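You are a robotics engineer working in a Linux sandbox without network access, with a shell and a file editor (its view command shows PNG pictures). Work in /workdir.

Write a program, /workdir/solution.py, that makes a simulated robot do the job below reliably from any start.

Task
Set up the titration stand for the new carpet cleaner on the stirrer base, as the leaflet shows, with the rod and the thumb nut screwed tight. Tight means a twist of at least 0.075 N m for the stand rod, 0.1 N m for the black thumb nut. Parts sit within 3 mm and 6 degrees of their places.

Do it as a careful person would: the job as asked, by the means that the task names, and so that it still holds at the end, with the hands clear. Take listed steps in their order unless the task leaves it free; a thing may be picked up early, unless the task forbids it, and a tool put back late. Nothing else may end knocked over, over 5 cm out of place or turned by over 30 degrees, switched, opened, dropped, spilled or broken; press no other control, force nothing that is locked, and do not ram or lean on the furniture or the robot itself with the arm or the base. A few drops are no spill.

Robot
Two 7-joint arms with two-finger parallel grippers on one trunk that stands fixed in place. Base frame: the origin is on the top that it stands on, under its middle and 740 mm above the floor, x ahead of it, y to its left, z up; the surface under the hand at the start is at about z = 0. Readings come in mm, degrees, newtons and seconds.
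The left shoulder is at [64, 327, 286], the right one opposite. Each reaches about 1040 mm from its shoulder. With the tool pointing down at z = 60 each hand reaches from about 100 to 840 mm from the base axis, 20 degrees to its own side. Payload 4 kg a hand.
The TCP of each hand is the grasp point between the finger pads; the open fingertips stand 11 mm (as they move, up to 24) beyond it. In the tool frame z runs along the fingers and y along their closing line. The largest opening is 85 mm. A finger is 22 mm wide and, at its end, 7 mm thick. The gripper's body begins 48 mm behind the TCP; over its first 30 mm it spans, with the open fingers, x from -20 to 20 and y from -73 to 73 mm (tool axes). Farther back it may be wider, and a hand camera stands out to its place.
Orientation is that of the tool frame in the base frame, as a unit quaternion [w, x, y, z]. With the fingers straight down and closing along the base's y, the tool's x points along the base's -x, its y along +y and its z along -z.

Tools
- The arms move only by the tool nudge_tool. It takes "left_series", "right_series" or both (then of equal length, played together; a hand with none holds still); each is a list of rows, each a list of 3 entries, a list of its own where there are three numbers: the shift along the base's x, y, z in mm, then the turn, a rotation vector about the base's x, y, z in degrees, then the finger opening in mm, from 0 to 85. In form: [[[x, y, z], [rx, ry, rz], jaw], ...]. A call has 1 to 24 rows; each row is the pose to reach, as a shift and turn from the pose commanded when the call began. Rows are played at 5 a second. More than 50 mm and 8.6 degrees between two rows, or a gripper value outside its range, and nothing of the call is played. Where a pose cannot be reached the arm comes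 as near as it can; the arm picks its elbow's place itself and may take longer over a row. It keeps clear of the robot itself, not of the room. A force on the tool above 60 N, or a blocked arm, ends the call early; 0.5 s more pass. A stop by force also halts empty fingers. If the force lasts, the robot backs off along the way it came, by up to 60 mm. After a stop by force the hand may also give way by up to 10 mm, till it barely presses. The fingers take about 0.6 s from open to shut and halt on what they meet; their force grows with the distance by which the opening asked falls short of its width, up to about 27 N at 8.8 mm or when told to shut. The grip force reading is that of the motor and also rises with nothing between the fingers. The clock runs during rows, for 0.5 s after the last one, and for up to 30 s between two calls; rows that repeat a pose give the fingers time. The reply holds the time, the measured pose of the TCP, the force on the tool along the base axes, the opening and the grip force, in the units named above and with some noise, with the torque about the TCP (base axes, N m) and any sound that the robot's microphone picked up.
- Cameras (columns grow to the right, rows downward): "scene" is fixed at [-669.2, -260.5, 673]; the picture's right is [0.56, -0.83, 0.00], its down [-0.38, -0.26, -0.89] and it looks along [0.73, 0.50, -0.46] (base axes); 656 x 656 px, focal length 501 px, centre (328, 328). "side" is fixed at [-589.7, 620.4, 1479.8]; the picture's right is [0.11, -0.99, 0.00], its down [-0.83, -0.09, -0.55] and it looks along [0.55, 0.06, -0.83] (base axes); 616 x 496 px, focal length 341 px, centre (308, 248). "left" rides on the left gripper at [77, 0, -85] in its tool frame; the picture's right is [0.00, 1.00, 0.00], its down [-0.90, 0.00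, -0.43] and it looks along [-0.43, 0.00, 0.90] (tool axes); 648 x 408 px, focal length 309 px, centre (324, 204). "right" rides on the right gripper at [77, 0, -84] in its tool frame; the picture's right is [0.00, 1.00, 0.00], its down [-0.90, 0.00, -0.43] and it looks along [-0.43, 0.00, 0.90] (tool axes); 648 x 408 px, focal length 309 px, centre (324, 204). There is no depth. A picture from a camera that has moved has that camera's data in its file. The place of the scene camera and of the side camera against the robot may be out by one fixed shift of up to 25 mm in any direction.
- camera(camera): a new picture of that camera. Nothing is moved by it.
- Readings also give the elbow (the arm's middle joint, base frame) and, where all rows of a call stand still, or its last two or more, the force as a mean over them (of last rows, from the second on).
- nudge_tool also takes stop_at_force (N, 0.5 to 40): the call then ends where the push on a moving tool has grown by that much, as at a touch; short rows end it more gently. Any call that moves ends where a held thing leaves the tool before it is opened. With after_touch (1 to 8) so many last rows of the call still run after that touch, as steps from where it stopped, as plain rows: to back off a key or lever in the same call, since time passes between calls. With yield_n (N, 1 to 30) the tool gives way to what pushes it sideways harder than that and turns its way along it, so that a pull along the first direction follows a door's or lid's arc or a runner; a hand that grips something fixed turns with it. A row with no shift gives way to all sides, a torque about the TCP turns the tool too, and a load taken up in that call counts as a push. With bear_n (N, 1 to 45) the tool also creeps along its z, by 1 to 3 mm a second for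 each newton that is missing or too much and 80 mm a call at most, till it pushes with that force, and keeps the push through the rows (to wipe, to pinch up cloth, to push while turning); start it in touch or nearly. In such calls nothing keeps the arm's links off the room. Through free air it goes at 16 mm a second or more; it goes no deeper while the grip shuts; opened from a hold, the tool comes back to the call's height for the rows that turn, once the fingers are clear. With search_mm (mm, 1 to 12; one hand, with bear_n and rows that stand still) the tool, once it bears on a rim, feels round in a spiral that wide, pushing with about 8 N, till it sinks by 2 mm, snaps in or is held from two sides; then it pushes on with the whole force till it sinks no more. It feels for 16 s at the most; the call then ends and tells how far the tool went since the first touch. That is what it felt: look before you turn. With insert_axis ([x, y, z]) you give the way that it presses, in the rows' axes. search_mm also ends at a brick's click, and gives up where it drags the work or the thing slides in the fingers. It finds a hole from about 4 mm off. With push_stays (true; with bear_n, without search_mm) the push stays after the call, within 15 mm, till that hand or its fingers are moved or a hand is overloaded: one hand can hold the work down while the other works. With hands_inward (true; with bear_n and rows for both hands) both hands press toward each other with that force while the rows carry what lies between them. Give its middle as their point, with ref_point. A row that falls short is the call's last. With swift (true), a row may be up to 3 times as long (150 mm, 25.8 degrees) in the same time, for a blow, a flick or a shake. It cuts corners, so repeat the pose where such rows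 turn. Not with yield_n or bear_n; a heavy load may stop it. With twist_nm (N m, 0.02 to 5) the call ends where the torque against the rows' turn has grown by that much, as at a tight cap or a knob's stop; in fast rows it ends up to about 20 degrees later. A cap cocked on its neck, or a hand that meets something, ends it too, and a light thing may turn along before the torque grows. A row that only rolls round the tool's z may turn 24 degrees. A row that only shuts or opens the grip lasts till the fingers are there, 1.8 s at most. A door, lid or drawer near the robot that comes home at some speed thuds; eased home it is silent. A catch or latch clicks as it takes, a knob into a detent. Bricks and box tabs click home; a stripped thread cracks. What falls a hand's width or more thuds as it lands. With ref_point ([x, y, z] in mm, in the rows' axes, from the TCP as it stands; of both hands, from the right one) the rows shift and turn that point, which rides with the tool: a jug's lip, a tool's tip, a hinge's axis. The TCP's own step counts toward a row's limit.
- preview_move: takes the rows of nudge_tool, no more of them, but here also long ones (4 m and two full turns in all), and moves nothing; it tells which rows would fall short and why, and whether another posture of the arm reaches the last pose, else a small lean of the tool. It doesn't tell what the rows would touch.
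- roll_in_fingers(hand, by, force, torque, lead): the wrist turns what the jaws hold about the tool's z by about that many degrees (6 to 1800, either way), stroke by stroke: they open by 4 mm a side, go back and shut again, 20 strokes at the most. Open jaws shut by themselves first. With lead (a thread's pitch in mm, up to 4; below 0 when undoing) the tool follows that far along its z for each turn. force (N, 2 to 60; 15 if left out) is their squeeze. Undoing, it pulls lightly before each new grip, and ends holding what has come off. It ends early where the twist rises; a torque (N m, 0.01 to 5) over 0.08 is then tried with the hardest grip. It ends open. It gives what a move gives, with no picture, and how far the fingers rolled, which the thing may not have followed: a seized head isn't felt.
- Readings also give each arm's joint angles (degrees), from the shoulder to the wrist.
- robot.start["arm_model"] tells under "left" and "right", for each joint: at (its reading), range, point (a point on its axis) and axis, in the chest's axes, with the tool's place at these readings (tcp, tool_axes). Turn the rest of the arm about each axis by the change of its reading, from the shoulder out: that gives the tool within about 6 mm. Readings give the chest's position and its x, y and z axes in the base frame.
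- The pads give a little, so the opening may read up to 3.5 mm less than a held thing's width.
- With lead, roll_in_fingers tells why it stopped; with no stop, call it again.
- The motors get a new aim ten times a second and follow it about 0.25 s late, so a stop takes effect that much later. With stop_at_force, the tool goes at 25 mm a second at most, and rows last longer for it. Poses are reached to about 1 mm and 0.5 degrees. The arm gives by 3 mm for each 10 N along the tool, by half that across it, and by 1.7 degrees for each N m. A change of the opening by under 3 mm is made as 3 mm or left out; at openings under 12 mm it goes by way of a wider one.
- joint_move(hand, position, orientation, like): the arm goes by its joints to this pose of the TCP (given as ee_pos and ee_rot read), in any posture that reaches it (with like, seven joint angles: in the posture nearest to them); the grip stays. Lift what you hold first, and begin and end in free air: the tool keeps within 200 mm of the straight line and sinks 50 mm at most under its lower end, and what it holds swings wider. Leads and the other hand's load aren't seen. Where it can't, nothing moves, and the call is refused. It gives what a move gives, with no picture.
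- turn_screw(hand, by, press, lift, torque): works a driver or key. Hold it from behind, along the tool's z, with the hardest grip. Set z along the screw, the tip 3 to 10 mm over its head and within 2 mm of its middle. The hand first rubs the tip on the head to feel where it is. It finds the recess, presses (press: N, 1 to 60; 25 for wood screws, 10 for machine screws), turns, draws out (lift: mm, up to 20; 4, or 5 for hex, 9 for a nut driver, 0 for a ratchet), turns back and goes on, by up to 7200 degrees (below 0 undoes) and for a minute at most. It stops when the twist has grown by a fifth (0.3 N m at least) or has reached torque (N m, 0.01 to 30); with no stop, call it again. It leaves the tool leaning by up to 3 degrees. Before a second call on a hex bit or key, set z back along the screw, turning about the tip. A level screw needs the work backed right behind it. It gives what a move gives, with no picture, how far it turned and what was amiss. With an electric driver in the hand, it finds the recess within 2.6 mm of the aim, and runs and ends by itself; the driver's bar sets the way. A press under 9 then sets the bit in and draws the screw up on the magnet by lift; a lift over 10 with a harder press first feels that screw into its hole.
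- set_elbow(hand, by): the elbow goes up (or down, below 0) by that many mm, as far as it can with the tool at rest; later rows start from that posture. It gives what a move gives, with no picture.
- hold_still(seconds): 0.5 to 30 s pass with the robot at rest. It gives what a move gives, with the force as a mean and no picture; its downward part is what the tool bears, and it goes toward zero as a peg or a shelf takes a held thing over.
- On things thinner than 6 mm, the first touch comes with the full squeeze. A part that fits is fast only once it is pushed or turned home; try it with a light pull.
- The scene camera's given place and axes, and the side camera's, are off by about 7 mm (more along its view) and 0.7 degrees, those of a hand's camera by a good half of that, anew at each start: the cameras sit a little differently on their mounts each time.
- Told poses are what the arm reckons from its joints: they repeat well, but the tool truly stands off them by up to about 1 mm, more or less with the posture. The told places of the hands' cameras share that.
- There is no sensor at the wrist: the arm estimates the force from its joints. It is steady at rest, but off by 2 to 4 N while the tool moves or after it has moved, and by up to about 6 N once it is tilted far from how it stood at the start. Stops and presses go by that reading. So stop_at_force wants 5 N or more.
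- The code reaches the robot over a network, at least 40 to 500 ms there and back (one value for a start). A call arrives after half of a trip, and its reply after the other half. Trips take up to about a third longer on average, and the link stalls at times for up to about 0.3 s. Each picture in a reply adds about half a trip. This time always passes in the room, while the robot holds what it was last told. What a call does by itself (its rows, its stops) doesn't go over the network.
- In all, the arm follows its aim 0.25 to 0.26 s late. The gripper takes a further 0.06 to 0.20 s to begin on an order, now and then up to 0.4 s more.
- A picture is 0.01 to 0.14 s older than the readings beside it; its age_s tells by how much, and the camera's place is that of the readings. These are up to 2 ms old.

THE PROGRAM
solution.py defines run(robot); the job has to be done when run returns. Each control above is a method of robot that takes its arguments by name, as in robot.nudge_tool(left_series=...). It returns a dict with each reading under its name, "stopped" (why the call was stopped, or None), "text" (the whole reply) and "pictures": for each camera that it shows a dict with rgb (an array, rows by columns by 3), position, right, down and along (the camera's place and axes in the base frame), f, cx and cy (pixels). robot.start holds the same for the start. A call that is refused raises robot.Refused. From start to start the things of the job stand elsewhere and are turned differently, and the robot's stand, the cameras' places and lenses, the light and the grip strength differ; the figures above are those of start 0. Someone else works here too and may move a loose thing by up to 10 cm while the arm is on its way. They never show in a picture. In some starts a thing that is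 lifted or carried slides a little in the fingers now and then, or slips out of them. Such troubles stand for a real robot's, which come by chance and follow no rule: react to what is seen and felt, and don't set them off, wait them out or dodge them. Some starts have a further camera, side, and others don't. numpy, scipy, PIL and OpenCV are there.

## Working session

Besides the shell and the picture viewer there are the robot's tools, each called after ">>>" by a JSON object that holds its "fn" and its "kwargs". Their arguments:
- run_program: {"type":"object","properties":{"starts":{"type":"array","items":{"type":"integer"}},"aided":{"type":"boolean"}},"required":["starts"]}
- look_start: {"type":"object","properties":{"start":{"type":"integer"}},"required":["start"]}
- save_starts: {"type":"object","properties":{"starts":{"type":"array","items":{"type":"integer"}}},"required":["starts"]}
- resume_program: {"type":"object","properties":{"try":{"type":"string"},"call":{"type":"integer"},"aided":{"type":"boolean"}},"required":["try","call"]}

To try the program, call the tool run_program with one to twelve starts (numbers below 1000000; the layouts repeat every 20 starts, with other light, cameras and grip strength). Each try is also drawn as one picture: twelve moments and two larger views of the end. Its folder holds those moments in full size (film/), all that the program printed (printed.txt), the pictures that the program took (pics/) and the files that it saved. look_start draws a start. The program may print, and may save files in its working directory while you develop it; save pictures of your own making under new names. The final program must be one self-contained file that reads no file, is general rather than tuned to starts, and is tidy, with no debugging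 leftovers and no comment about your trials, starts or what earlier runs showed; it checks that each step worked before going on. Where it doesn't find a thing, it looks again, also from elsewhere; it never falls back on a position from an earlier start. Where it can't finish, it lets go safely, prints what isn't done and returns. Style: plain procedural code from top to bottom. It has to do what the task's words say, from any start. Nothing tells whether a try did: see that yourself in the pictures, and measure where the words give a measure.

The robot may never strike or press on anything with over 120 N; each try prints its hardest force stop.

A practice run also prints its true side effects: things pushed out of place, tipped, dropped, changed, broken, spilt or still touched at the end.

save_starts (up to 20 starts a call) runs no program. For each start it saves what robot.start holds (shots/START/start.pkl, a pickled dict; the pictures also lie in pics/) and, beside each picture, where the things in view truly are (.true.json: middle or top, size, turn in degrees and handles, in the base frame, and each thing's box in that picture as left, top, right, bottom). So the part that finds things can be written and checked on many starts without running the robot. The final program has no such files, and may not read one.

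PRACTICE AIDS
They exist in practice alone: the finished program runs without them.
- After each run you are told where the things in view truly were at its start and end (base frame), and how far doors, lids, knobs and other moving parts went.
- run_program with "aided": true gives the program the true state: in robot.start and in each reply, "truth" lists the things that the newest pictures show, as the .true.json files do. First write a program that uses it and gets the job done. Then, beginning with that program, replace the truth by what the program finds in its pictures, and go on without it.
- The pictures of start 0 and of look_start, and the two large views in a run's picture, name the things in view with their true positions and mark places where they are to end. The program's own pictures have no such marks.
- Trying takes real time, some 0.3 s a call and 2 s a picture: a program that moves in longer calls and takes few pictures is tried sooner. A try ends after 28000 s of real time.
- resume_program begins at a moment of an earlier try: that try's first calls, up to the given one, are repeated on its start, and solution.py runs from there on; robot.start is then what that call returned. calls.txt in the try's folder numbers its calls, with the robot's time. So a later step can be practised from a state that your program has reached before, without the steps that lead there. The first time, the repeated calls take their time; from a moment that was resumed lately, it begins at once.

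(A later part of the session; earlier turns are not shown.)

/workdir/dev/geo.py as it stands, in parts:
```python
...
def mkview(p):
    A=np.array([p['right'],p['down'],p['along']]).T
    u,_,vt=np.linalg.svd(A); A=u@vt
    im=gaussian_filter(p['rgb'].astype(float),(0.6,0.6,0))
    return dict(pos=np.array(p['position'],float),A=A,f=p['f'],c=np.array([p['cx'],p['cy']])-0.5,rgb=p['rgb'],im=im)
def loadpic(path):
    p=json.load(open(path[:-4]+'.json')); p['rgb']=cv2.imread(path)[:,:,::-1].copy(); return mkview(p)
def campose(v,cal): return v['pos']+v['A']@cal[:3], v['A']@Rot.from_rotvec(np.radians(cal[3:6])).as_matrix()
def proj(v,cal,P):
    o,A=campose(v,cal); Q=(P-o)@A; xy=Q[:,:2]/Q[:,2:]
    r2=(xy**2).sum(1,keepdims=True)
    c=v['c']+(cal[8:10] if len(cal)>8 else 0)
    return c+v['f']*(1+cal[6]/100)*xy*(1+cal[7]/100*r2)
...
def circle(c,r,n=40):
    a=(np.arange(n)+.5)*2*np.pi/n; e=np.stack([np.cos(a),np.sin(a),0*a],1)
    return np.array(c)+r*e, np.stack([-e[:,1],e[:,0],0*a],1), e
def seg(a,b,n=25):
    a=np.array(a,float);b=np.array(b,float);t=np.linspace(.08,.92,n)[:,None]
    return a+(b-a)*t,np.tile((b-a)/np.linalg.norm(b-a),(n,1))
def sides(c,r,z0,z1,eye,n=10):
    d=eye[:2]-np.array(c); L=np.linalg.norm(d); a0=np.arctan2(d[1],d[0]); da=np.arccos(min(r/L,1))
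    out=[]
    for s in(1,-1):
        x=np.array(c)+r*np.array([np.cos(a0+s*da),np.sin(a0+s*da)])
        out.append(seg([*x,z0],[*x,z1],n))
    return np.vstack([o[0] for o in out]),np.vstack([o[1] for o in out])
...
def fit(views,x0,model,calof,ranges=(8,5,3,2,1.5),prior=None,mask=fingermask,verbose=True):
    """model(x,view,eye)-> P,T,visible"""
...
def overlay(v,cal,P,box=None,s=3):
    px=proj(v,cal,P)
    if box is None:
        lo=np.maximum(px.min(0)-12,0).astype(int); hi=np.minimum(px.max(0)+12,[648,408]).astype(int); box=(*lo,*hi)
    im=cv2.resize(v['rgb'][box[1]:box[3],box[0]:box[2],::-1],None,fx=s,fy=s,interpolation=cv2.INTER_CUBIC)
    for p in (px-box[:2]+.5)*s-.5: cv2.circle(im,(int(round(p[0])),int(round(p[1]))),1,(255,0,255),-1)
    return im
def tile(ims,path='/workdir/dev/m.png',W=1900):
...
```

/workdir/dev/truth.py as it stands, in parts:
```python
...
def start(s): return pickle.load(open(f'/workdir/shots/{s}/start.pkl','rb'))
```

View /workdir/dev/m.png

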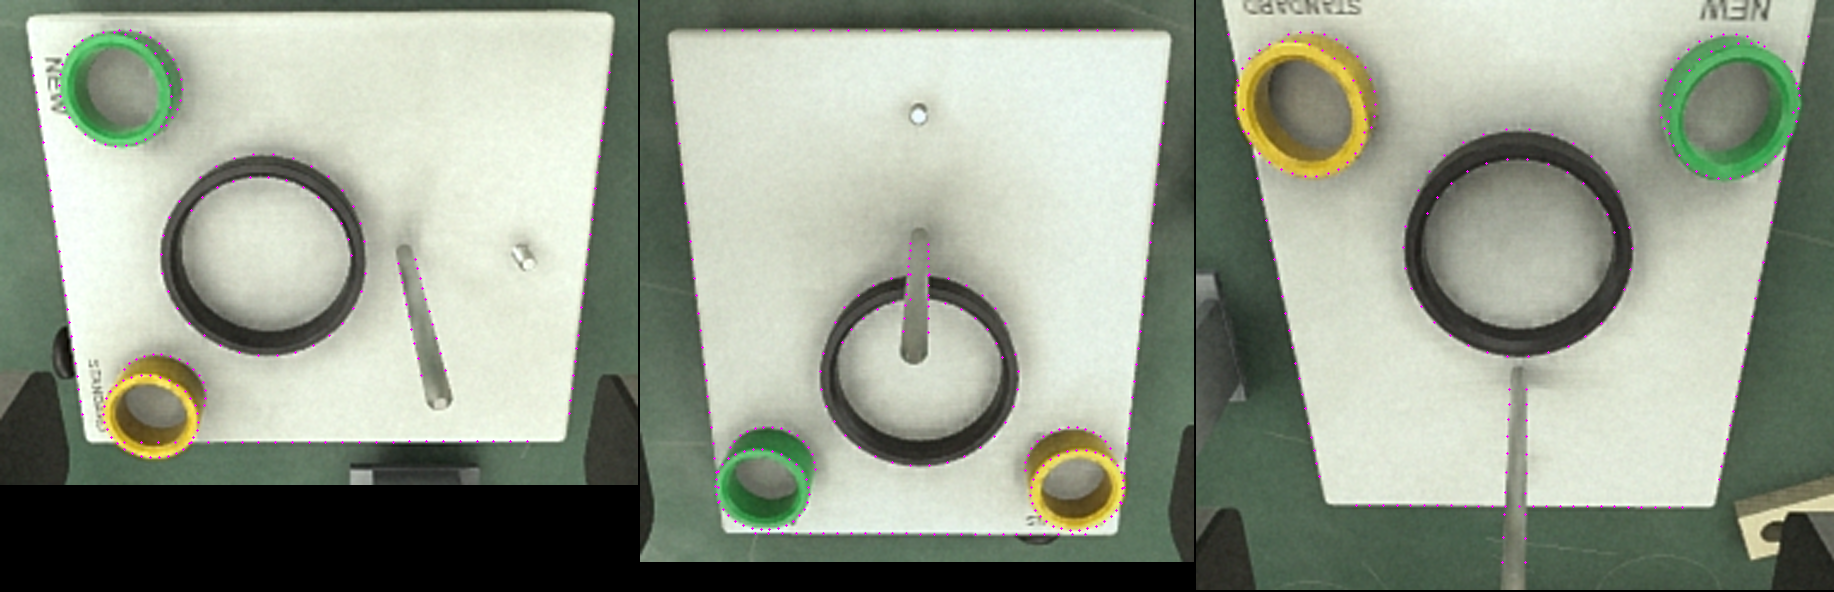

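```bash
cd /workdir; cat > dev/mini.py <<'E'
import numpy as np, cv2, time, pickle
from scipy.spatial.transform import Rotation as Rot
np.set_printoptions(precision=2,suppress=True,linewidth=160)
S={}; LOG=[]
D=Rot.from_quat([0,1,0,0])
def pose(h):
    r=S['r']; q=r[h+'_ee_rot']; return np.array(r[h+'_ee_pos']),Rot.from_quat([q[1],q[2],q[3],q[0]])
def init(robot):
    S['robot']=robot; S['r']=robot.start
    for h in('left','right'): S[h]=pose(h); S[h+'jaw']=85 if robot.start[h+'_opening']>80 else 0
def ori(az,tilt=0): return Rot.from_euler('z',az,degrees=True)*Rot.from_rotvec([0,-np.radians(tilt),0])*D
def go(h,p,R=None,jaw=None,hold=0,step=45,tag=None,**kw):
    p0,R0=S[h]; R=R0 if R is None else R; jaw=S[h+'jaw'] if jaw is None else jaw; S[h+'jaw']=jaw; p=np.array(p,float)
    d=p-p0; rv=np.degrees((R*R0.inv()).as_rotvec())
    n=int(max(1,np.ceil(np.linalg.norm(d)/step),np.ceil(np.linalg.norm(rv)/8)))
    rows=[[list(d*(i+1)/n),list(rv*(i+1)/n),jaw] for i in range(n)]
    rows+= [rows[-1]]*hold
    r=S['r']=S['robot'].nudge_tool(**{h+'_series':rows},**kw)
    p1,R1=pose(h)
    if tag is not None or r['stopped']: print(tag,'t',r['time_s'],'at',p1,'err',p1-p,np.degrees((R1*R.inv()).as_rotvec()),'F',r[h+'_ft_force'],'op',r[h+'_opening'],r[h+'_grasp_force'],r['stopped'],extra(r))
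    S[h]=pose(h) if (r['stopped'] or 'bear_n' in kw) else (p,R)
    return r
def extra(r):
    return {k:v for k,v in r.items() if not any(k.endswith(e) for e in('_ee_pos','_ee_rot','_ft_force','_ft_torque','_opening','_grasp_force','_joint angles','_elbow')) and k not in('text','stopped','time_s','pictures','chest position','chest axes','truth')}
def pic(h,tag=''):
    r=S['robot'].camera(camera=h); LOG.append((h,S['r'],r['pictures'][h],tag)); return r
def look(h,tgt,dist,elev,az=0,jaw=None,tag=''):
    R=ori(az,90-elev-25.5)
    cam=np.array(tgt)-R.apply([-0.43,0,0.903])*dist
    go(h,cam-R.apply([77,0,-85]),R,jaw); pic(h,tag)
def save(): pickle.dump(LOG,open('log.pkl','wb'))
E
cat dev/mini.py - > solution.py <<'E'
def run(robot):
    init(robot)
    go('right',[330,-330,330],ori(0),tag='a')
    for k in range(4): go('right',[330,-330,330],tag='zero')
    for k in range(5): go('right',[330+.3*(k+1),-330,330],tag='small')
    for k in range(4): go('right',[331.5,-330,330-5*(k+1)],tag='z')
    for k in range(3): go('right',[331.5,-330,310],jaw=80-10*k,tag='jaw')
    for k in range(3): go('right',[331.5,-330,310-5*(k+1)],jaw=85,tag='zstop',stop_at_force=8)
    go('right',[330,-330,330],ori(0))
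    go('left',[330,-20,330],ori(30))
    for az in (40,90,135,180,240):
        look('left',[320,-95,50],260,70,az,tag='base')
    look('left',[320,-95,50],235,85,180,tag='base')
    for az in (180,130,90): look('left',[375,-95,60],170,50,az,tag='stud') if az!=180 else None
    go('left',[300,44,250],ori(90))
    for az in (60,120,180): look('left',[305,44,4],160,70,az,tag='bar')
    for az in (180,120,60): look('left',[442,61,12],165,80,az,tag='arm') if az!=180 else None
    go('left',[300,167,200],ori(90))
    for az in (90,160,230): look('left',[143,167,20],175,80,az,tag='head')
    go('left',[250,300,260],ori(180))
    for az,el in ((180,70),(180,40),(130,50)): look('left',[160,350,60],180,el,az,tag='red')
    go('left',[365,334,250],ori(180))
    for az,el in ((180,80),(180,45),(240,55),(120,55),(70,60),(20,45)): look('left',[365,334,55],205,el,az,tag='beaker')
    for az,el in ((20,60),(80,60)): look('left',[487,271,40],170,el,az,tag='blk')
    go('left',[330,130,330],ori(90),tag='l')
    save()
    for az,el in ((0,50),(-45,50),(-135,50),(-180,50)):
        look('right',[355,-270,150],240,el,az,tag='rack')
    go('right',[330,-400,300],ori(-180))
    for az,el in ((-180,55),(-120,60),(-45,55),(0,30)):
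        look('right',[355,-400,110],190,el,az,tag='probes')
    go('right',[230,-280,250],ori(-60))
    for az,el in ((-60,60),(-120,60)): look('right',[220,-259,10],160,el,az,tag='nut')
    go('right',[330,-330,330],ori(0))
    go('left',[330,120,250],ori(0),30)
    go('right',[330,-330,400],ori(90,20))
    look('right',[330,120,330],330,5,90,tag='hand')
    go('left',[330,120,250],ori(90),30); pic('right','hand')
    go('left',[330,120,250],ori(90),85,hold=3); pic('right','hand')
    go('left',[330,120,250],ori(90),8,hold=4); pic('right','hand')
    save()
E
```

```text
(no output)
```

>>> {"fn": "run_program", "kwargs": {"starts": [2]}}

```text
start 2: the program ran to its end; ended at 144 s after 114 calls; force stops 0; side effects: none; picture: runs/006_start2/film.png
truly, at the start (base frame, mm): titration beaker middle [365.0, 334.0, 41.0], turned 12.0 degrees; large stir bar middle [305.0, 44.0, 4.0], turned -113.0 degrees; long red spacer middle [151.0, 350.0, 41.0], turned -112.0 degrees; short black spacer middle [487.0, 271.0, 25.0], turned 32.0 degrees; electrode head middle [143.0, 167.0, 10.0], turned 117.0 degrees; plug-head pH electrode middle [355.0, -395.0, 77.0], turned -90.0 degrees; temperature probe middle [355.0, -445.0, 78.0], turned -90.0 degrees; short burette middle [359.0, -295.0, 140.0], turned -90.0 degrees; burette arm middle [442.0, 61.0, 6.0], turned -159.0 degrees; burette funnel middle [355.0, -345.0, 98.0], turned -90.0 degrees; green cleaner vial middle [373.0, 264.0, 33.0], turned 178.0 degrees; yellow cleaner vial middle [355.0, 405.0, 33.0], turned 38.0 degrees; stand rod middle [355.0, -245.0, 98.0], turned -90.0 degrees; black thumb nut middle [220.0, -259.0, 10.0], turned 174.0 degrees; leaflet middle [616.0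, 75.0, 133.0], turned -90.0 degrees; titration stirrer base middle [308.0, -95.0, 75.0], turned -90.0 degrees
truly, at the end (base frame, mm): titration beaker middle [365.0, 334.0, 41.0], turned 12.0 degrees; large stir bar middle [305.0, 44.0, 4.0], turned -113.0 degrees; long red spacer middle [151.0, 350.0, 41.0], turned -112.0 degrees; short black spacer middle [487.0, 271.0, 25.0], turned 32.0 degrees; electrode head middle [143.0, 167.0, 10.0], turned 117.0 degrees; plug-head pH electrode middle [355.0, -395.0, 77.0], turned -90.0 degrees; temperature probe middle [355.0, -445.0, 78.0], turned -90.0 degrees; short burette middle [359.0, -295.0, 140.0], turned -90.0 degrees; burette arm middle [442.0, 61.0, 6.0], turned -159.0 degrees; burette funnel middle [355.0, -345.0, 98.0], turned -90.0 degrees; green cleaner vial middle [373.0, 264.0, 33.0], turned 178.0 degrees; yellow cleaner vial middle [355.0, 405.0, 33.0], turned 38.0 degrees; stand rod middle [355.0, -245.0, 98.0], turned -90.0 degrees; black thumb nut middle [220.0, -259.0, 10.0], turned 174.0 degrees; leaflet middle [621.0, 76.0, 133.0], turned -91.0 degrees; titration stirrer base middle [308.0, -95.0, 75.0], turned -90.0 degrees
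truly, parts that move: light switch rocker turns from -7 (shut) to 7 (open) degrees: 7 at the start, 7 to 7 on the way, 7 at the end
5] op 85.2 0.1 None {"right joints allow a turn about the tool's z of": [350.0, -70.0]}
small t 9.5 at [ 331.4 -329.8  330. ] err [-0.1  0.2  0. ] [ 0.   -0.11  0.11] F [-1.6, -0.8, -1.9] op 85.2 0.0 None {"right joints allow a turn about the tool's z of": [350.0, -70.0]}
z t 10.4 at [ 331.6 -329.7  324.6] err [ 0.1  0.3 -0.4] [ 0.   -0.11  0.11] F [0.0, 0.0, 0.0] op 85.2 0.0 None {"right joints allow a turn about the tool's z of": [350.0, -80.0]}
z t 11.2 at [ 331.6 -329.5  319.8] err [ 0.1  0.5 -0.2] [ 0.   -0.11  0.11] F [1.8, -0.5, 1.1] op 85.2 0.1 None {"right joints allow a turn about the tool's z of": [350.0, -80.0]}
z t 12.1 at [ 331.6 -329.9  315.1] err [0.1 0.1 0.1] [0.   0.   0.11] F [1.7, 0.2, 1.1] op 85.2 0.0 None {"right joints allow a turn about the tool's z of": [350.0, -80.0]}
z t 13.0 at [ 331.7 -329.5  309.9] err [ 0.2  0.5 -0.1] [ 0.   -0.11  0.11] F [-0.2, -0.3, 0.9] op 85.2 0.1 None {"right joints allow a turn about the tool's z of": [350.0, -80.0]}
jaw t 14.1 at [ 331.7 -329.6  310. ] err [0.2 0.4 0. ] [ 0.   -0.11  0.11] F [-0.2, -0.4, 1.0] op 80.0 0.0 None {'left_mean force': [0.09, 0.06, 0.07], 'right_mean force': [-0.18, -0.33, 0.94], "right joints allow a turn about the tool's z of": [350.0, -80.0]}
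jaw t 15.2 at [ 331.7 -329.6  309.9] err [ 0.2  0.4 -0.1] [ 0.   -0.11  0.11] F [-0.2, -0.4, 0.9] op 69.9 0.1 None {'left_mean force': [0.09, 0.07, 0.08], 'right_mean force': [-0.21, -0.36, 0.94], "right joints allow a turn about the tool's z of": [350.0, -80.0]}
jaw t 16.3 at [ 331.7 -329.6  309.9] err [ 0.2  0.4 -0.1] [ 0.   -0.11  0.11] F [-0.2, -0.4, 0.9] op 60.1 0.0 None {'left_mean force': [0.09, 0.07, 0.06], 'right_mean force': [-0.18, -0.37, 0.93], "right joints allow a turn about the tool's z of": [350.0, -80.0]}
zstop t 17.7 at [ 331.6 -329.7  305.1] err [0.1 0.3 0.1] [ 0.   -0.11  0.11] F [-0.2, 0.0, 0.8] op 85.2 0.1 None {"right joints allow a turn about the tool's z of": [350.0, -80.0]}
zstop t 18.6 at [ 331.7 -329.7  299.8] err [ 0.2  0.3 -0.2] [ 0.   -0.11  0.23] F [0.4, 0.8, 1.1] op 85.2 0.1 None {"right joints allow a turn about the tool's z of": [350.0, -80.0]}
zstop t 19.4 at [ 331.8 -329.8  295. ] err [0.3 0.2 0. ] [ 0.   -0.11  0.23] F [0.5, 0.1, 0.6] op 85.2 0.0 None {"right joints allow a turn about the tool's z of": [350.0, -80.0]}
l t 98.1 at [413.8 130.9 378.5] err [83.8  0.9 48.5] [  6.65  11.71 -53.15] F [-1.2, 2.8, -0.2] op 85.2 0.1 None {"left joints allow a turn about the tool's z of": [100.0, -290.0]}
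```

```bash
cd /workdir; head -10 runs/006_start2/printed.txt | cut -c1-100;  python3 - <<'E'
import pickle,cv2,numpy as np,sys
sys.path.insert(0,'dev')
from geo import *
L=pickle.load(open('runs/006_start2/log.pkl','rb'))
print([(i,l[3]) for i,l in enumerate(L)])
for i in range(17,28): print(i,L[i][1]['left_ee_pos'],L[i][1]['left_ee_rot'],L[i][1]['left_joint angles'])
print(L[-2][2]['position'],L[-2][1]['left_ee_pos'],L[-2][1]['left_ee_rot'])
tile([L[k][2]['rgb'][::-1,::-1,::-1][100:408,100:550] for k in (7,17,20,21,28,31,35,33)]+[L[k][2]['rgb'][::-1,::-1,::-1][:,100:550] for k in (-4,-3,-2,-1)])
E
```

```text
a t 1.2 at [ 329.7 -329.9  329.6] err [-0.3  0.1 -0.4] [ 0.   -0.46  0.11] F [0.6, -1.3, -2.1] op 85
zero t 2.1 at [ 329.8 -330.   330.1] err [-0.2  0.   0.1] [ 0.   -0.11  0.11] F [-0.1, -1.2, -2.2] o
zero t 3.2 at [ 329.8 -330.   330. ] err [-0.2  0.   0. ] [ 0.   -0.11  0.11] F [0.0, -1.2, -2.2] op
zero t 4.1 at [ 329.8 -330.   330. ] err [-0.2  0.   0. ] [ 0.   -0.11  0.11] F [-0.1, -1.2, -2.2] o
zero t 5.0 at [ 329.8 -330.   330. ] err [-0.2  0.   0. ] [ 0.   -0.11  0.11] F [-0.1, -1.2, -2.2] o
small t 5.9 at [ 330.5 -329.8  330. ] err [0.2 0.2 0. ] [ 0.   -0.11  0.11] F [-1.1, -0.7, -2.4] op 
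small t 6.8 at [ 330.6 -329.7  330. ] err [0.  0.3 0. ] [ 0.   -0.11  0.11] F [-1.1, -0.7, -2.4] op 
small t 7.7 at [ 330.6 -329.7  330. ] err [-0.3  0.3  0. ] [ 0.   -0.11  0.11] F [-1.0, -0.8, -2.4] 
small t 8.6 at [ 330.6 -329.7  330. ] err [-0.6  0.3  0. ] [ 0.   -0.11  0.11] F [-1.0, -0.7, -2.5] 
small t 9.5 at [ 331.4 -329.8  330. ] err [-0.1  0.2  0. ] [ 0.   -0.11  0.11] F [-1.6, -0.8, -1.9] 
[(0, 'base'), (1, 'base'), (2, 'base'), (3, 'base'), (4, 'base'), (5, 'base'), (6, 'stud'), (7, 'stud'), (8, 'bar'), (9, 'bar'), (10, 'bar'), (11, 'arm'), (12, 'arm'), (13, 'head'), (14, 'head'), (15, 'head'), (16, 'red'), (17, 'red'), (18, 'red'), (19, 'beaker'), (20, 'beaker'), (21, 'beaker'), (22, 'beaker'), (23, 'beaker'), (24, 'beaker'), (25, 'blk'), (26, 'blk'), (27, 'rack'), (28, 'rack'), (29, 'rack'), (30, 'rack'), (31, 'probes'), (32, 'probes'), (33, 'probes'), (34, 'probes'), (35, 'nut'), (36, 'nut'), (37, 'hand'), (38, 'hand'), (39, 'hand'), (40, 'hand')]
17 [277.3, 351.0, 177.7] [0.193, 0.856, -0.415, -0.241] [-54.3, 61.7, -86.0, 109.7, 32.0, 94.1, 2.6]
18 [257.5, 335.9, 182.7] [-0.07, -0.609, 0.76, 0.216] [-39.4, 60.4, -98.9, 121.3, 40.5, 99.4, 20.3]
19 [433.0, 335.4, 202.3] [0.039, 0.886, -0.457, 0.066] [-59.1, 55.5, -99.2, 111.5, 54.1, 76.4, 0.9]
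20 [493.0, 334.7, 193.5] [0.177, 0.865, -0.423, -0.201] [-32.0, 66.4, -77.2, 66.0, 40.0, 109.7, 17.2]
21 [463.0, 359.8, 200.0] [0.183, 0.98, 0.063, -0.039] [-59.5, 46.8, -72.3, 96.9, 24.2, 68.2, -22.9]
22 [463.1, 311.9, 199.7] [-0.059, -0.544, 0.818, 0.178] [-26.0, 55.5, -76.2, 85.1, 48.9, 102.5, 60.5]
23 [443.2, 317.8, 202.1] [0.003, -0.144, 0.979, 0.147] [-32.0, 53.0, -87.7, 102.6, 58.6, 96.9, 96.4]
24 [407.7, 320.3, 194.1] [0.169, 0.269, 0.926, 0.206] [-35.5, 50.4, -101.6, 134.0, 76.0, 91.8, 112.5]
25 [570.0, 272.5, 156.1] [0.064, 0.281, 0.948, 0.134] [-24.8, 65.7, -88.6, 95.2, 81.0, 94.4, 143.8]
26 [571.1, 270.3, 157.0] [-0.007, -0.23, 0.962, 0.148] [-15.5, 63.2, -74.9, 75.0, 65.8, 99.9, 99.0]
27 [414.3, 131.0, 378.0] [-0.033, -0.312, 0.943, 0.11] [-1.0, 36.1, -70.6, 66.2, 33.1, 111.6, 83.4]
[ 277.1 -284.3  411.7] [414.2, 121.3, 298.1] [-0.034, -0.311, 0.943, 0.109]
```

View /workdir/dev/m.png

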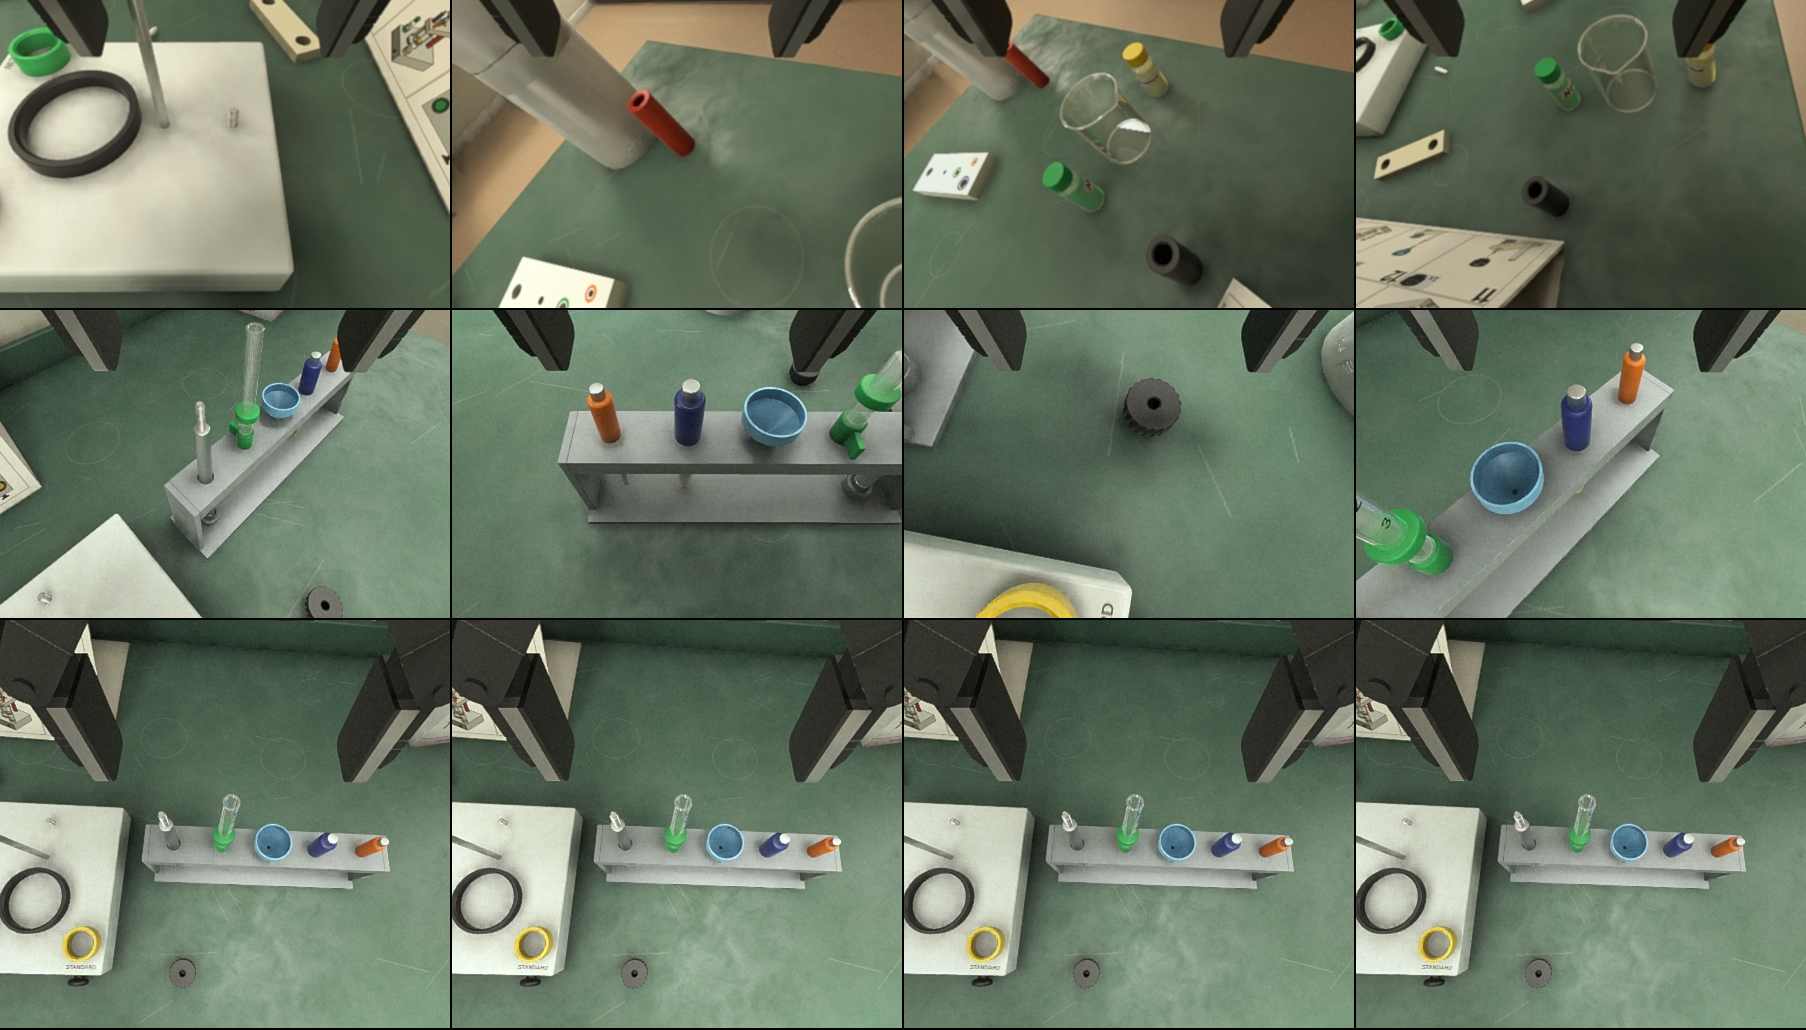

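```bash
cd /workdir; cat > dev/fitparts.py <<'E'
import sys; sys.path.insert(0,'/workdir/dev')
from geo import *
np.set_printoptions(precision=2,suppress=True,linewidth=150)
L=pickle.load(open('/workdir/runs/006_start2/log.pkl','rb'))
V=[mkview(l[2]) for l in L]
OLD=[loadpic(f) for f in sorted(glob.glob('/workdir/runs/004_start2/pics/0*_*.png')) if '000' not in f[-14:]]
def cyl(c,r,z0,z1,e,top=True,bot=True):
    out=[]
    P,T,n=circle([*c,z1],r,28); out.append((P,T,(((e-P)*n).sum(1)<0)&top|(top==2)))
    P,T,n=circle([*c,z0],r,28); out.append((P,T,(((e-P)*n).sum(1)>0)&bool(bot)))
    P,T=sides(c,r,z0,z1,e); out.append((P,T,np.ones(len(P),bool)))
    return out
def hole(c,r,z,e=None):
    P,T,n=circle([*c,z],r,24); return [(P,T,np.ones(len(P),bool))]
def rect(W,D0,D1,H,e):
    out=[]
    for a,b,vis in [((-W,D0),(W,D0),e[1]>D0),((W,D0),(W,D1),e[0]<W),((W,D1),(-W,D1),e[1]<D1),((-W,D1),(-W,D0),e[0]>-W)]:
        P,T=seg([*a,H],[*b,H]); out.append((P,T,np.full(len(P),vis)))
    return out
def run(views,cal,g0,fn,ranges=(6,4,3,2,1.5),fixed={},s=3,show=2,freecal=False):
    names=list(g0)
    def model(x,v,eye):
        g=dict(zip(names,x[8:]),**fixed); R=Rot.from_euler('z',g['yaw'],degrees=True).as_matrix(); o=np.array([g['X'],g['Y'],0]); e=(eye-o)@R
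        out=fn(g,e)
        return np.vstack([a[0] for a in out])@R.T+o,np.vstack([a[1] for a in out])@R.T,np.concatenate([a[2] for a in out]).astype(bool)
    x0=np.r_[cal,list(g0.values())]
    x=fit(views,x0,model,lambda x,v:x[:8],ranges=ranges,prior=lambda x:np.r_[(x[:8]-cal)*(.03 if freecal else 300),(x[8:]-x0[8:])*.02])
    print(dict(zip(names,x[8:].round(2).tolist())))
    ims=[]
    for v in views[:show]:
        P,T,vis=model(x,v,campose(v,x[:8])[0]); ims.append(overlay(v,x[:8],P[vis],s=s))
    return x,ims
def base(g,e):
    out=rect(80,-95,95,45,e)
    for c,r,h in [((0,g['rv']),35,g['rh']),((g['cu'],g['cv']),g['cr'],g['ch']),((-g['cu'],g['cv']),g['cr'],g['ch'])]: out+=cyl(c,r,45,45+h,e)[:2]
    P,T=sides((0,g['pv']),3,50,145,e); out.append((P,T,np.full(len(P),np.hypot(e[0],e[1]-g['pv'])>25)))
    return out
if __name__=='__main__':
    g0=dict(X=314.4,Y=-95,yaw=-90,rv=-20,rh=14,cu=58.4,cv=-63.4,cr=17.2,ch=17.5,pv=29)
    x,im=run(V[:8],np.zeros(8),g0,base,(12,8,6,4,3,2,1.5),freecal=True); cl=x[:8]; print(cl); bl=x[8:11]
    VR=[mkview(l[2]) for l in pickle.load(open('/workdir/runs/005_start2/log.pkl','rb'))[:16]]
    x,im=run(VR,np.zeros(8),g0,base,(12,8,6,4,3,2,1.5),freecal=True); cr=x[:8]; print(cr); br=x[8:11]
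    np.save('/workdir/dev/cal2.npy',np.array([cl,cr]))
    ims=[]
    x,im=run([V[7],V[6],V[1],V[2],V[3]],cl,dict(su=0,sv=72,r=3,h=55),lambda g,e:cyl((g['su'],g['sv']),g['r'],45,g['h'],e,top=2),fixed=dict(X=bl[0],Y=bl[1],yaw=bl[2]),s=6); ims+=im
    def head(g,e):
        return rect(g['W'],-g['D'],g['D'],g['H'],e)+hole((0,g['v1']),g['r1'],g['H'])+hole((0,g['v2']),g['r2'],g['H'])+hole((0,g['v3']),g['r3'],g['H'])+hole((g['u4'],g['v4']),g['r4'],g['H'])+hole((g['u5'],g['v5']),g['r5'],g['H'])
    x,im=run(V[13:16]+[OLD[7]],cl,dict(X=143,Y=167,yaw=117,W=29,D=67.5,H=20,v1=52,r1=6.5,v2=9,r2=3.5,v3=-20,r3=8,u4=-14,v4=-47,r4=9.5,u5=16,v5=-47,r5=6),head); ims+=im
    x,im=run(V[11:13]+[OLD[8]],cl,dict(X=442,Y=61,yaw=-159,W=15,D=51,H=12,v1=36,r1=7,v2=-36,r2=7),lambda g,e:rect(g['W'],-g['D'],g['D'],g['H'],e)+hole((0,g['v1']),g['r1'],g['H'])+hole((0,g['v2']),g['r2'],g['H'])); ims+=im
    x,im=run(V[16:19],cl,dict(X=151,Y=350,r=12,h=81,ri=6.6),lambda g,e:cyl((0,0),g['r'],0,g['h'],e)+hole((0,0),g['ri'],g['h']),fixed=dict(yaw=0)); ims+=im[:1]
    x,im=run(V[35:37]+[OLD[6]],cr,dict(X=220,Y=-259,r=15,h=20,ri=4),lambda g,e:cyl((0,0),g['r'],0,g['h'],e)+hole((0,0),g['ri'],g['h']),fixed=dict(yaw=0),s=4); ims+=im[:1]
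    tile(ims)
E
time python3 dev/fitparts.py
```

```text
med abs [0.14, 0.12, 0.18, 0.21, 0.1, 0.11, 0.21, 0.15]
{'X': 315.45, 'Y': -94.96, 'yaw': -90.11, 'rv': -20.21, 'rh': 12.82, 'cu': 58.39, 'cv': -63.41, 'cr': 17.03, 'ch': 17.03, 'pv': 29.1}
[-4.21  0.77 -5.1  -0.62 -0.22 -0.05 -0.13 -0.42]
med abs [0.14, 0.24, 0.13, 0.14, 0.14, 0.1, 0.16, 0.38, 0.29, 0.36, 0.17, 0.1, 0.41, 0.23, 0.19, 0.17]
{'X': 314.4, 'Y': -95.16, 'yaw': -90.35, 'rv': -20.09, 'rh': 13.51, 'cu': 58.38, 'cv': -63.36, 'cr': 17.21, 'ch': 17.03, 'pv': 29.05}
[ 3.05  3.54 -0.26 -0.49 -0.31  0.21 -0.65  0.74]
med abs [0.16, 0.38, 0.63, 0.44, 0.31]
{'su': -0.37, 'sv': 70.84, 'r': 2.5, 'h': 55.72}
med abs [0.08, 0.09, 0.08, 0.07]
{'X': 143.8, 'Y': 167.55, 'yaw': 116.93, 'W': 29.24, 'D': 67.84, 'H': 21.4, 'v1': 51.67, 'r1': 6.3, 'v2': 10.55, 'r2': 3.13, 'v3': -20.46, 'r3': 7.76, 'u4': -14.32, 'v4': -47.0, 'r4': 10.0, 'u5': 15.16, 'v5': -45.27, 'r5': 4.2}
med abs [0.07, 0.08, 0.06]
{'X': 442.38, 'Y': 61.69, 'yaw': -158.99, 'W': 15.37, 'D': 51.85, 'H': 10.82, 'v1': 36.6, 'r1': 7.41, 'v2': -36.57, 'r2': 7.38}
med abs [0.1, 0.15, 0.16]
{'X': 150.11, 'Y': 350.91, 'r': 11.84, 'h': 80.4, 'ri': 6.6}
med abs [0.52, 0.33, 0.35]
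{'X': 219.94, 'Y': -258.16, 'r': 14.58, 'h': 21.74, 'ri': 3.67}
real	0m15.291s
user	0m22.875s
sys	0m0.563s
```

View /workdir/dev/m.png

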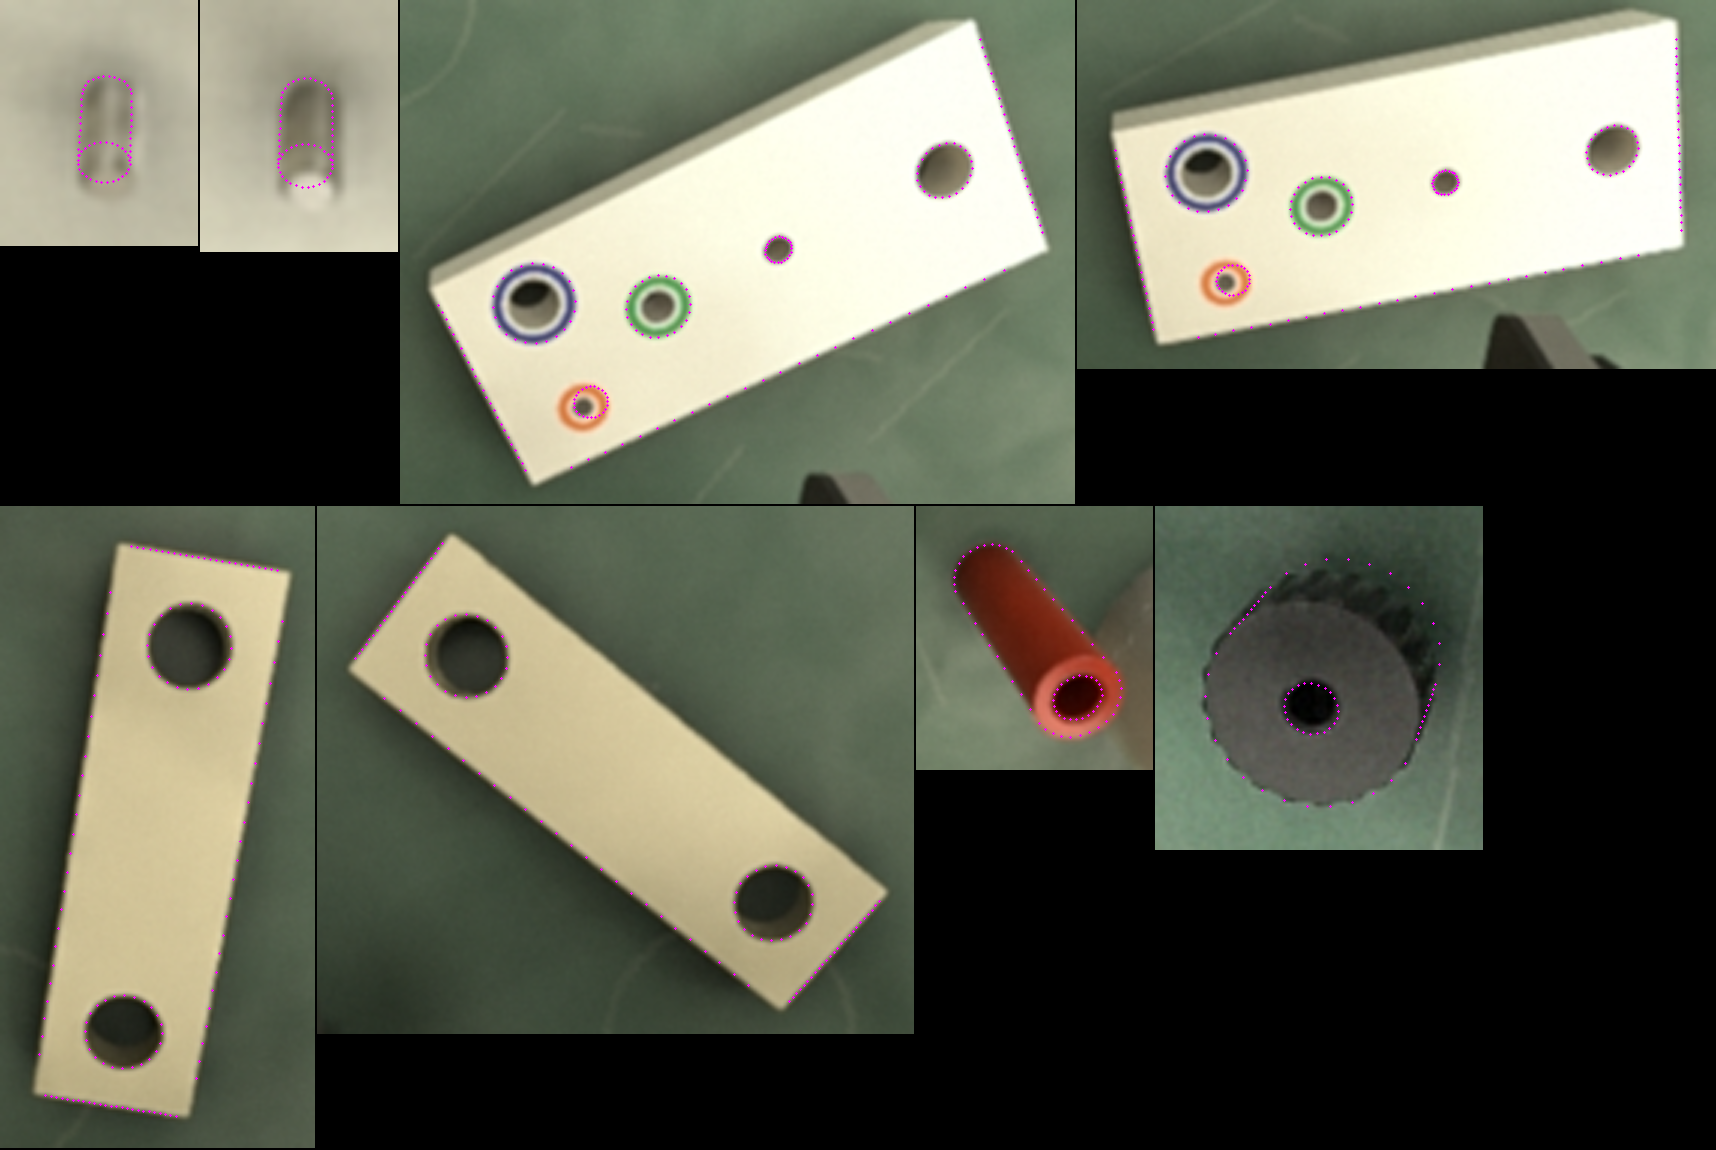

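```bash
cd /workdir; cat > dev/rect.py <<'E'
import sys; sys.path.insert(0,'/workdir/dev')
from fitparts import *
cl,cr=np.load('/workdir/dev/cal2.npy')
def side(v,cal,c,z0,z1,w,s=4):
    # rectify onto the vertical plane through c facing the camera
    e=campose(v,cal)[0]; d=e[:2]-c; d/=np.linalg.norm(d); t=np.array([-d[1],d[0]])
    a,z=np.meshgrid(np.arange(-w,w,1/s),np.arange(z1,z0,-1/s))
    P=np.stack([c[0]+a*t[0],c[1]+a*t[1],z],-1); px=proj(v,cal,P.reshape(-1,3)).reshape(*a.shape,2).astype(np.float32)
    im=cv2.remap(v['rgb'],px[...,0],px[...,1],cv2.INTER_CUBIC)[:,:,::-1].copy()
    for zz in range(int(z0//10+1)*10,int(z1),10):
        y=int((z1-zz)*s); cv2.line(im,(0,y),(8,y),(0,255,255),1); cv2.putText(im,str(zz),(9,y+4),0,.35,(0,255,255))
    for aa in range(-w//5*5,w,5): cv2.line(im,(int((aa+w)*s),0),(int((aa+w)*s),12 if aa==0 else 6),(0,255,255),1)
    return im
if __name__=='__main__':
    ims=[side(OLD[5],cr,np.array([355,-245.]),0,230,22),side(OLD[5],cr,np.array([355,-295.]),0,230,22),side(V[34],cr,np.array([355,-295.]),0,230,22),side(V[29],cr,np.array([355,-295.]),0,230,22)]
    ims+=[side(V[34],cr,np.array([355,y]),0,160,24) for y in(-345.,-395.,-445.)]
    ims+=[side(V[20],cl,np.array([365,334.]),-15,125,42)]
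    ims+=[side(V[k],cl,np.array(c),-15,85,20,5) for k,c in[(19,[373,264.]),(20,[373,264.]),(21,[373,264.]),(22,[373,264.]),(23,[373,264.]),(20,[355,405.]),(22,[355,405.]),(23,[355,405.]),(24,[355,405.])]]
    tile(ims)
E
python3 dev/rect.py
```

```text
(no output)
```

View /workdir/dev/m.png

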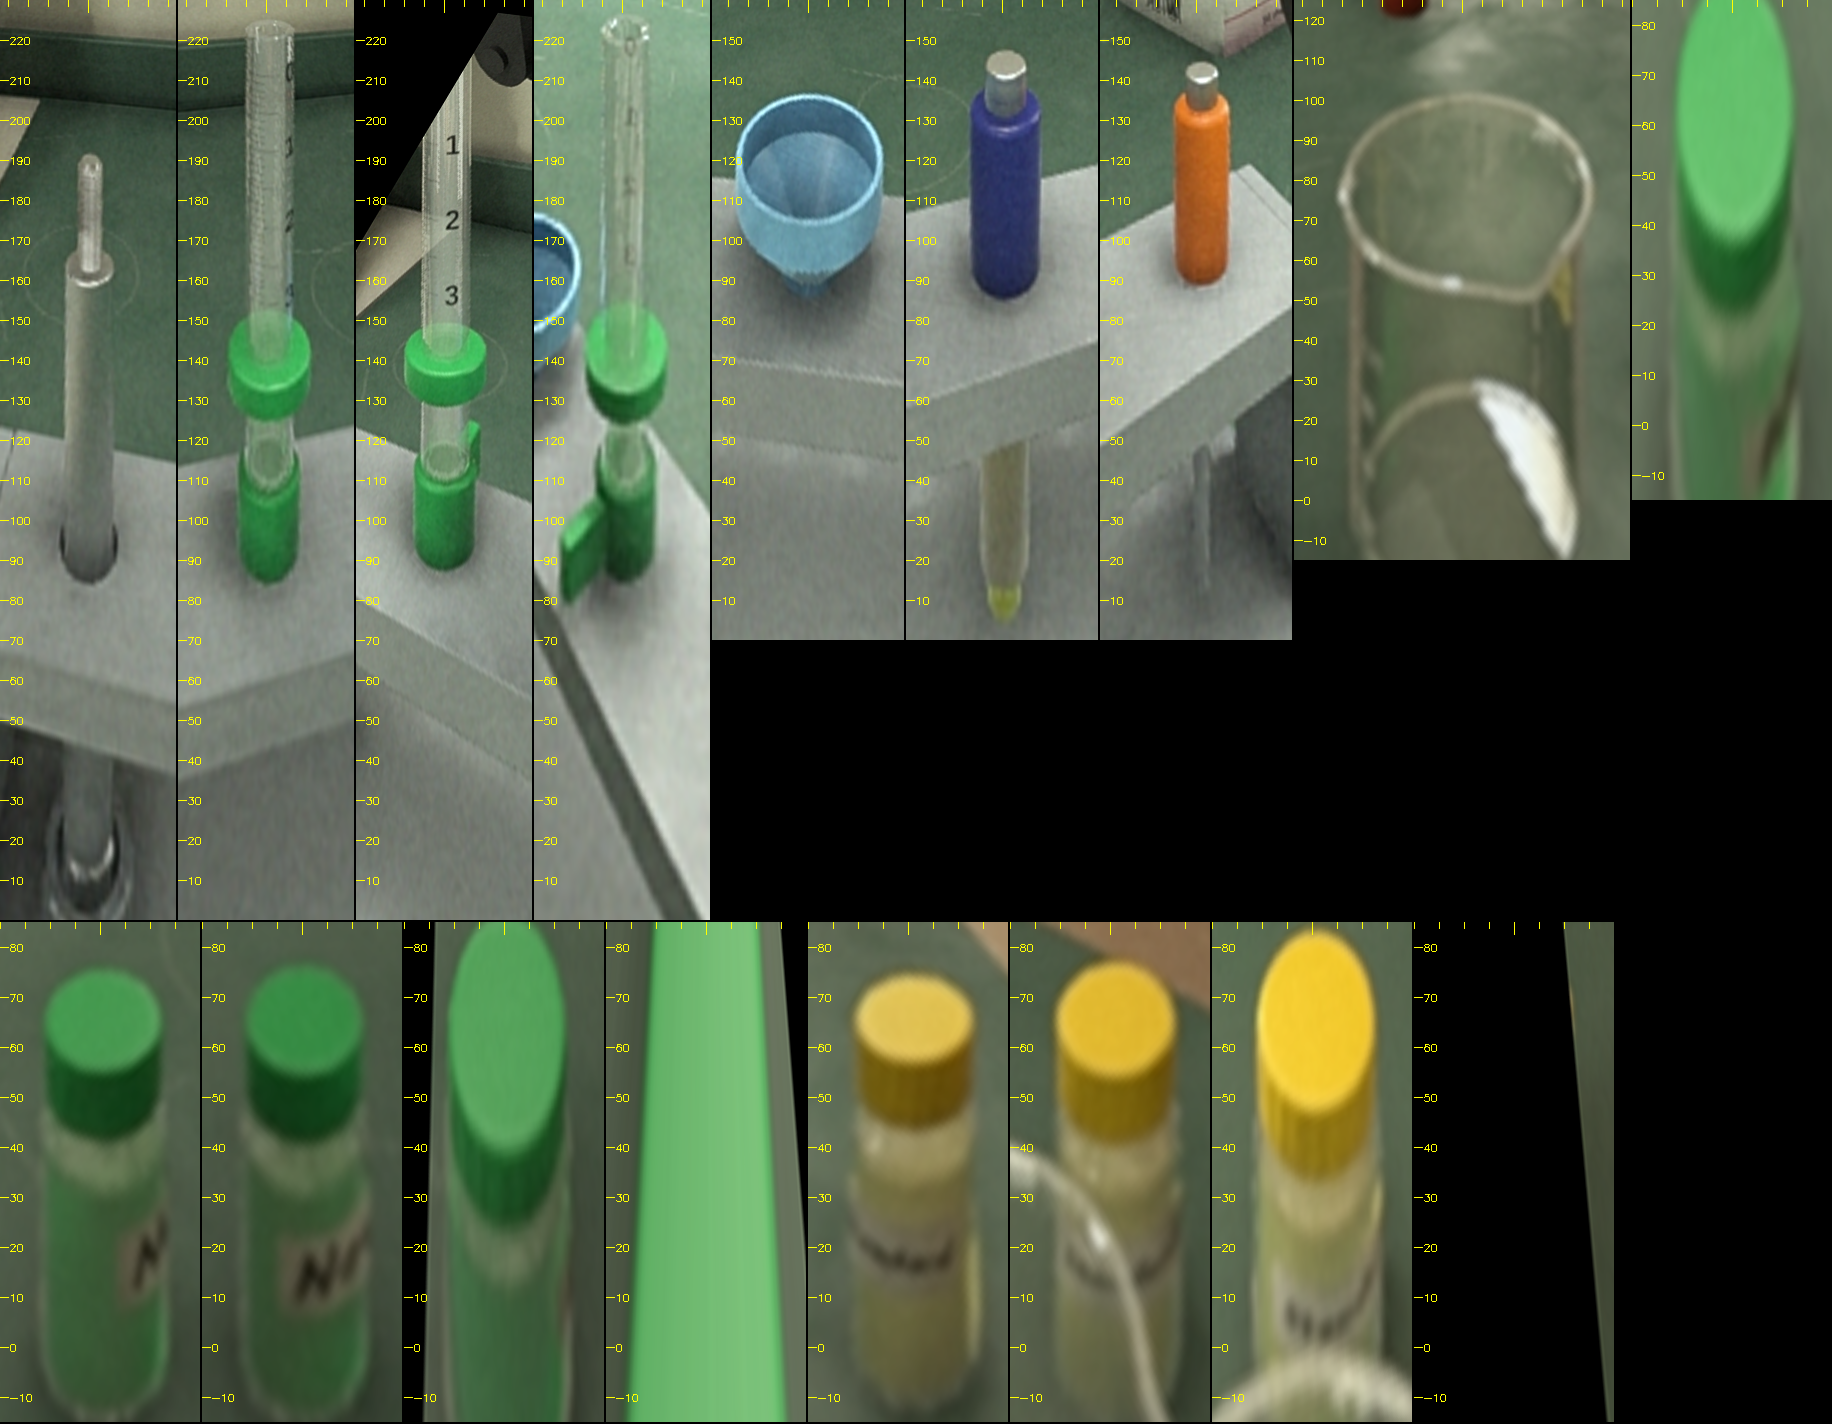

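```bash
cd /workdir; cat >> dev/mini.py <<'E'
def tr(h,*names):
    r=pic(h)
    for t in r.get('truth',[]):
        if any(n in t['name'] for n in names): print('   TRUE',t['name'],t.get('centre'),t.get('yaw'),t.get('tilt'),t.get('foot_top_z'))
def call(h,name,**kw):
    r=S['r']=getattr(S['robot'],name)(hand=h,**kw); S[h]=pose(h)
    print(name,kw,'t',r['time_s'],'at',pose(h)[0],'F',r[h+'_ft_force'],'T',r[h+'_ft_torque'],'op',r[h+'_opening'],r['stopped'],extra(r),r[h+'_joint angles'][6]); return r
E
cat dev/mini.py - > solution.py <<'E'
def run(robot):
    init(robot); h='right'
    go('left',[330,250,330],ori(0))
    R=ori(-90)
    go(h,[354.6,-245,280],R,40,tag='above')
    go(h,[354.6,-245,215],tag='pre'); tr(h,'rod')
    go(h,[354.6,-245,155],step=20,tag='down'); 
    go(h,[354.6,-245,155],jaw=0,hold=2,tag='grip'); tr(h,'rod')
    go(h,[354.6,-245,270],step=20,tag='lift'); tr(h,'rod')
    go(h,[384.8,-95.4,270],tag='over')
    go(h,[384.8,-95.4,215],step=20,hold=1,tag='hover'); tr(h,'rod')
    go(h,[384.8,-95.4,190],step=3,stop_at_force=6,tag='touch'); tr(h,'rod')
    call(h,'roll_in_fingers',by=720,force=15,torque=0.1,lead=1.0); tr(h,'rod')
    call(h,'roll_in_fingers',by=1800,force=15,torque=0.1,lead=1.0); tr(h,'rod')
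    print(S['r']['text'])
    save()
E
```

```text
(no output)
```

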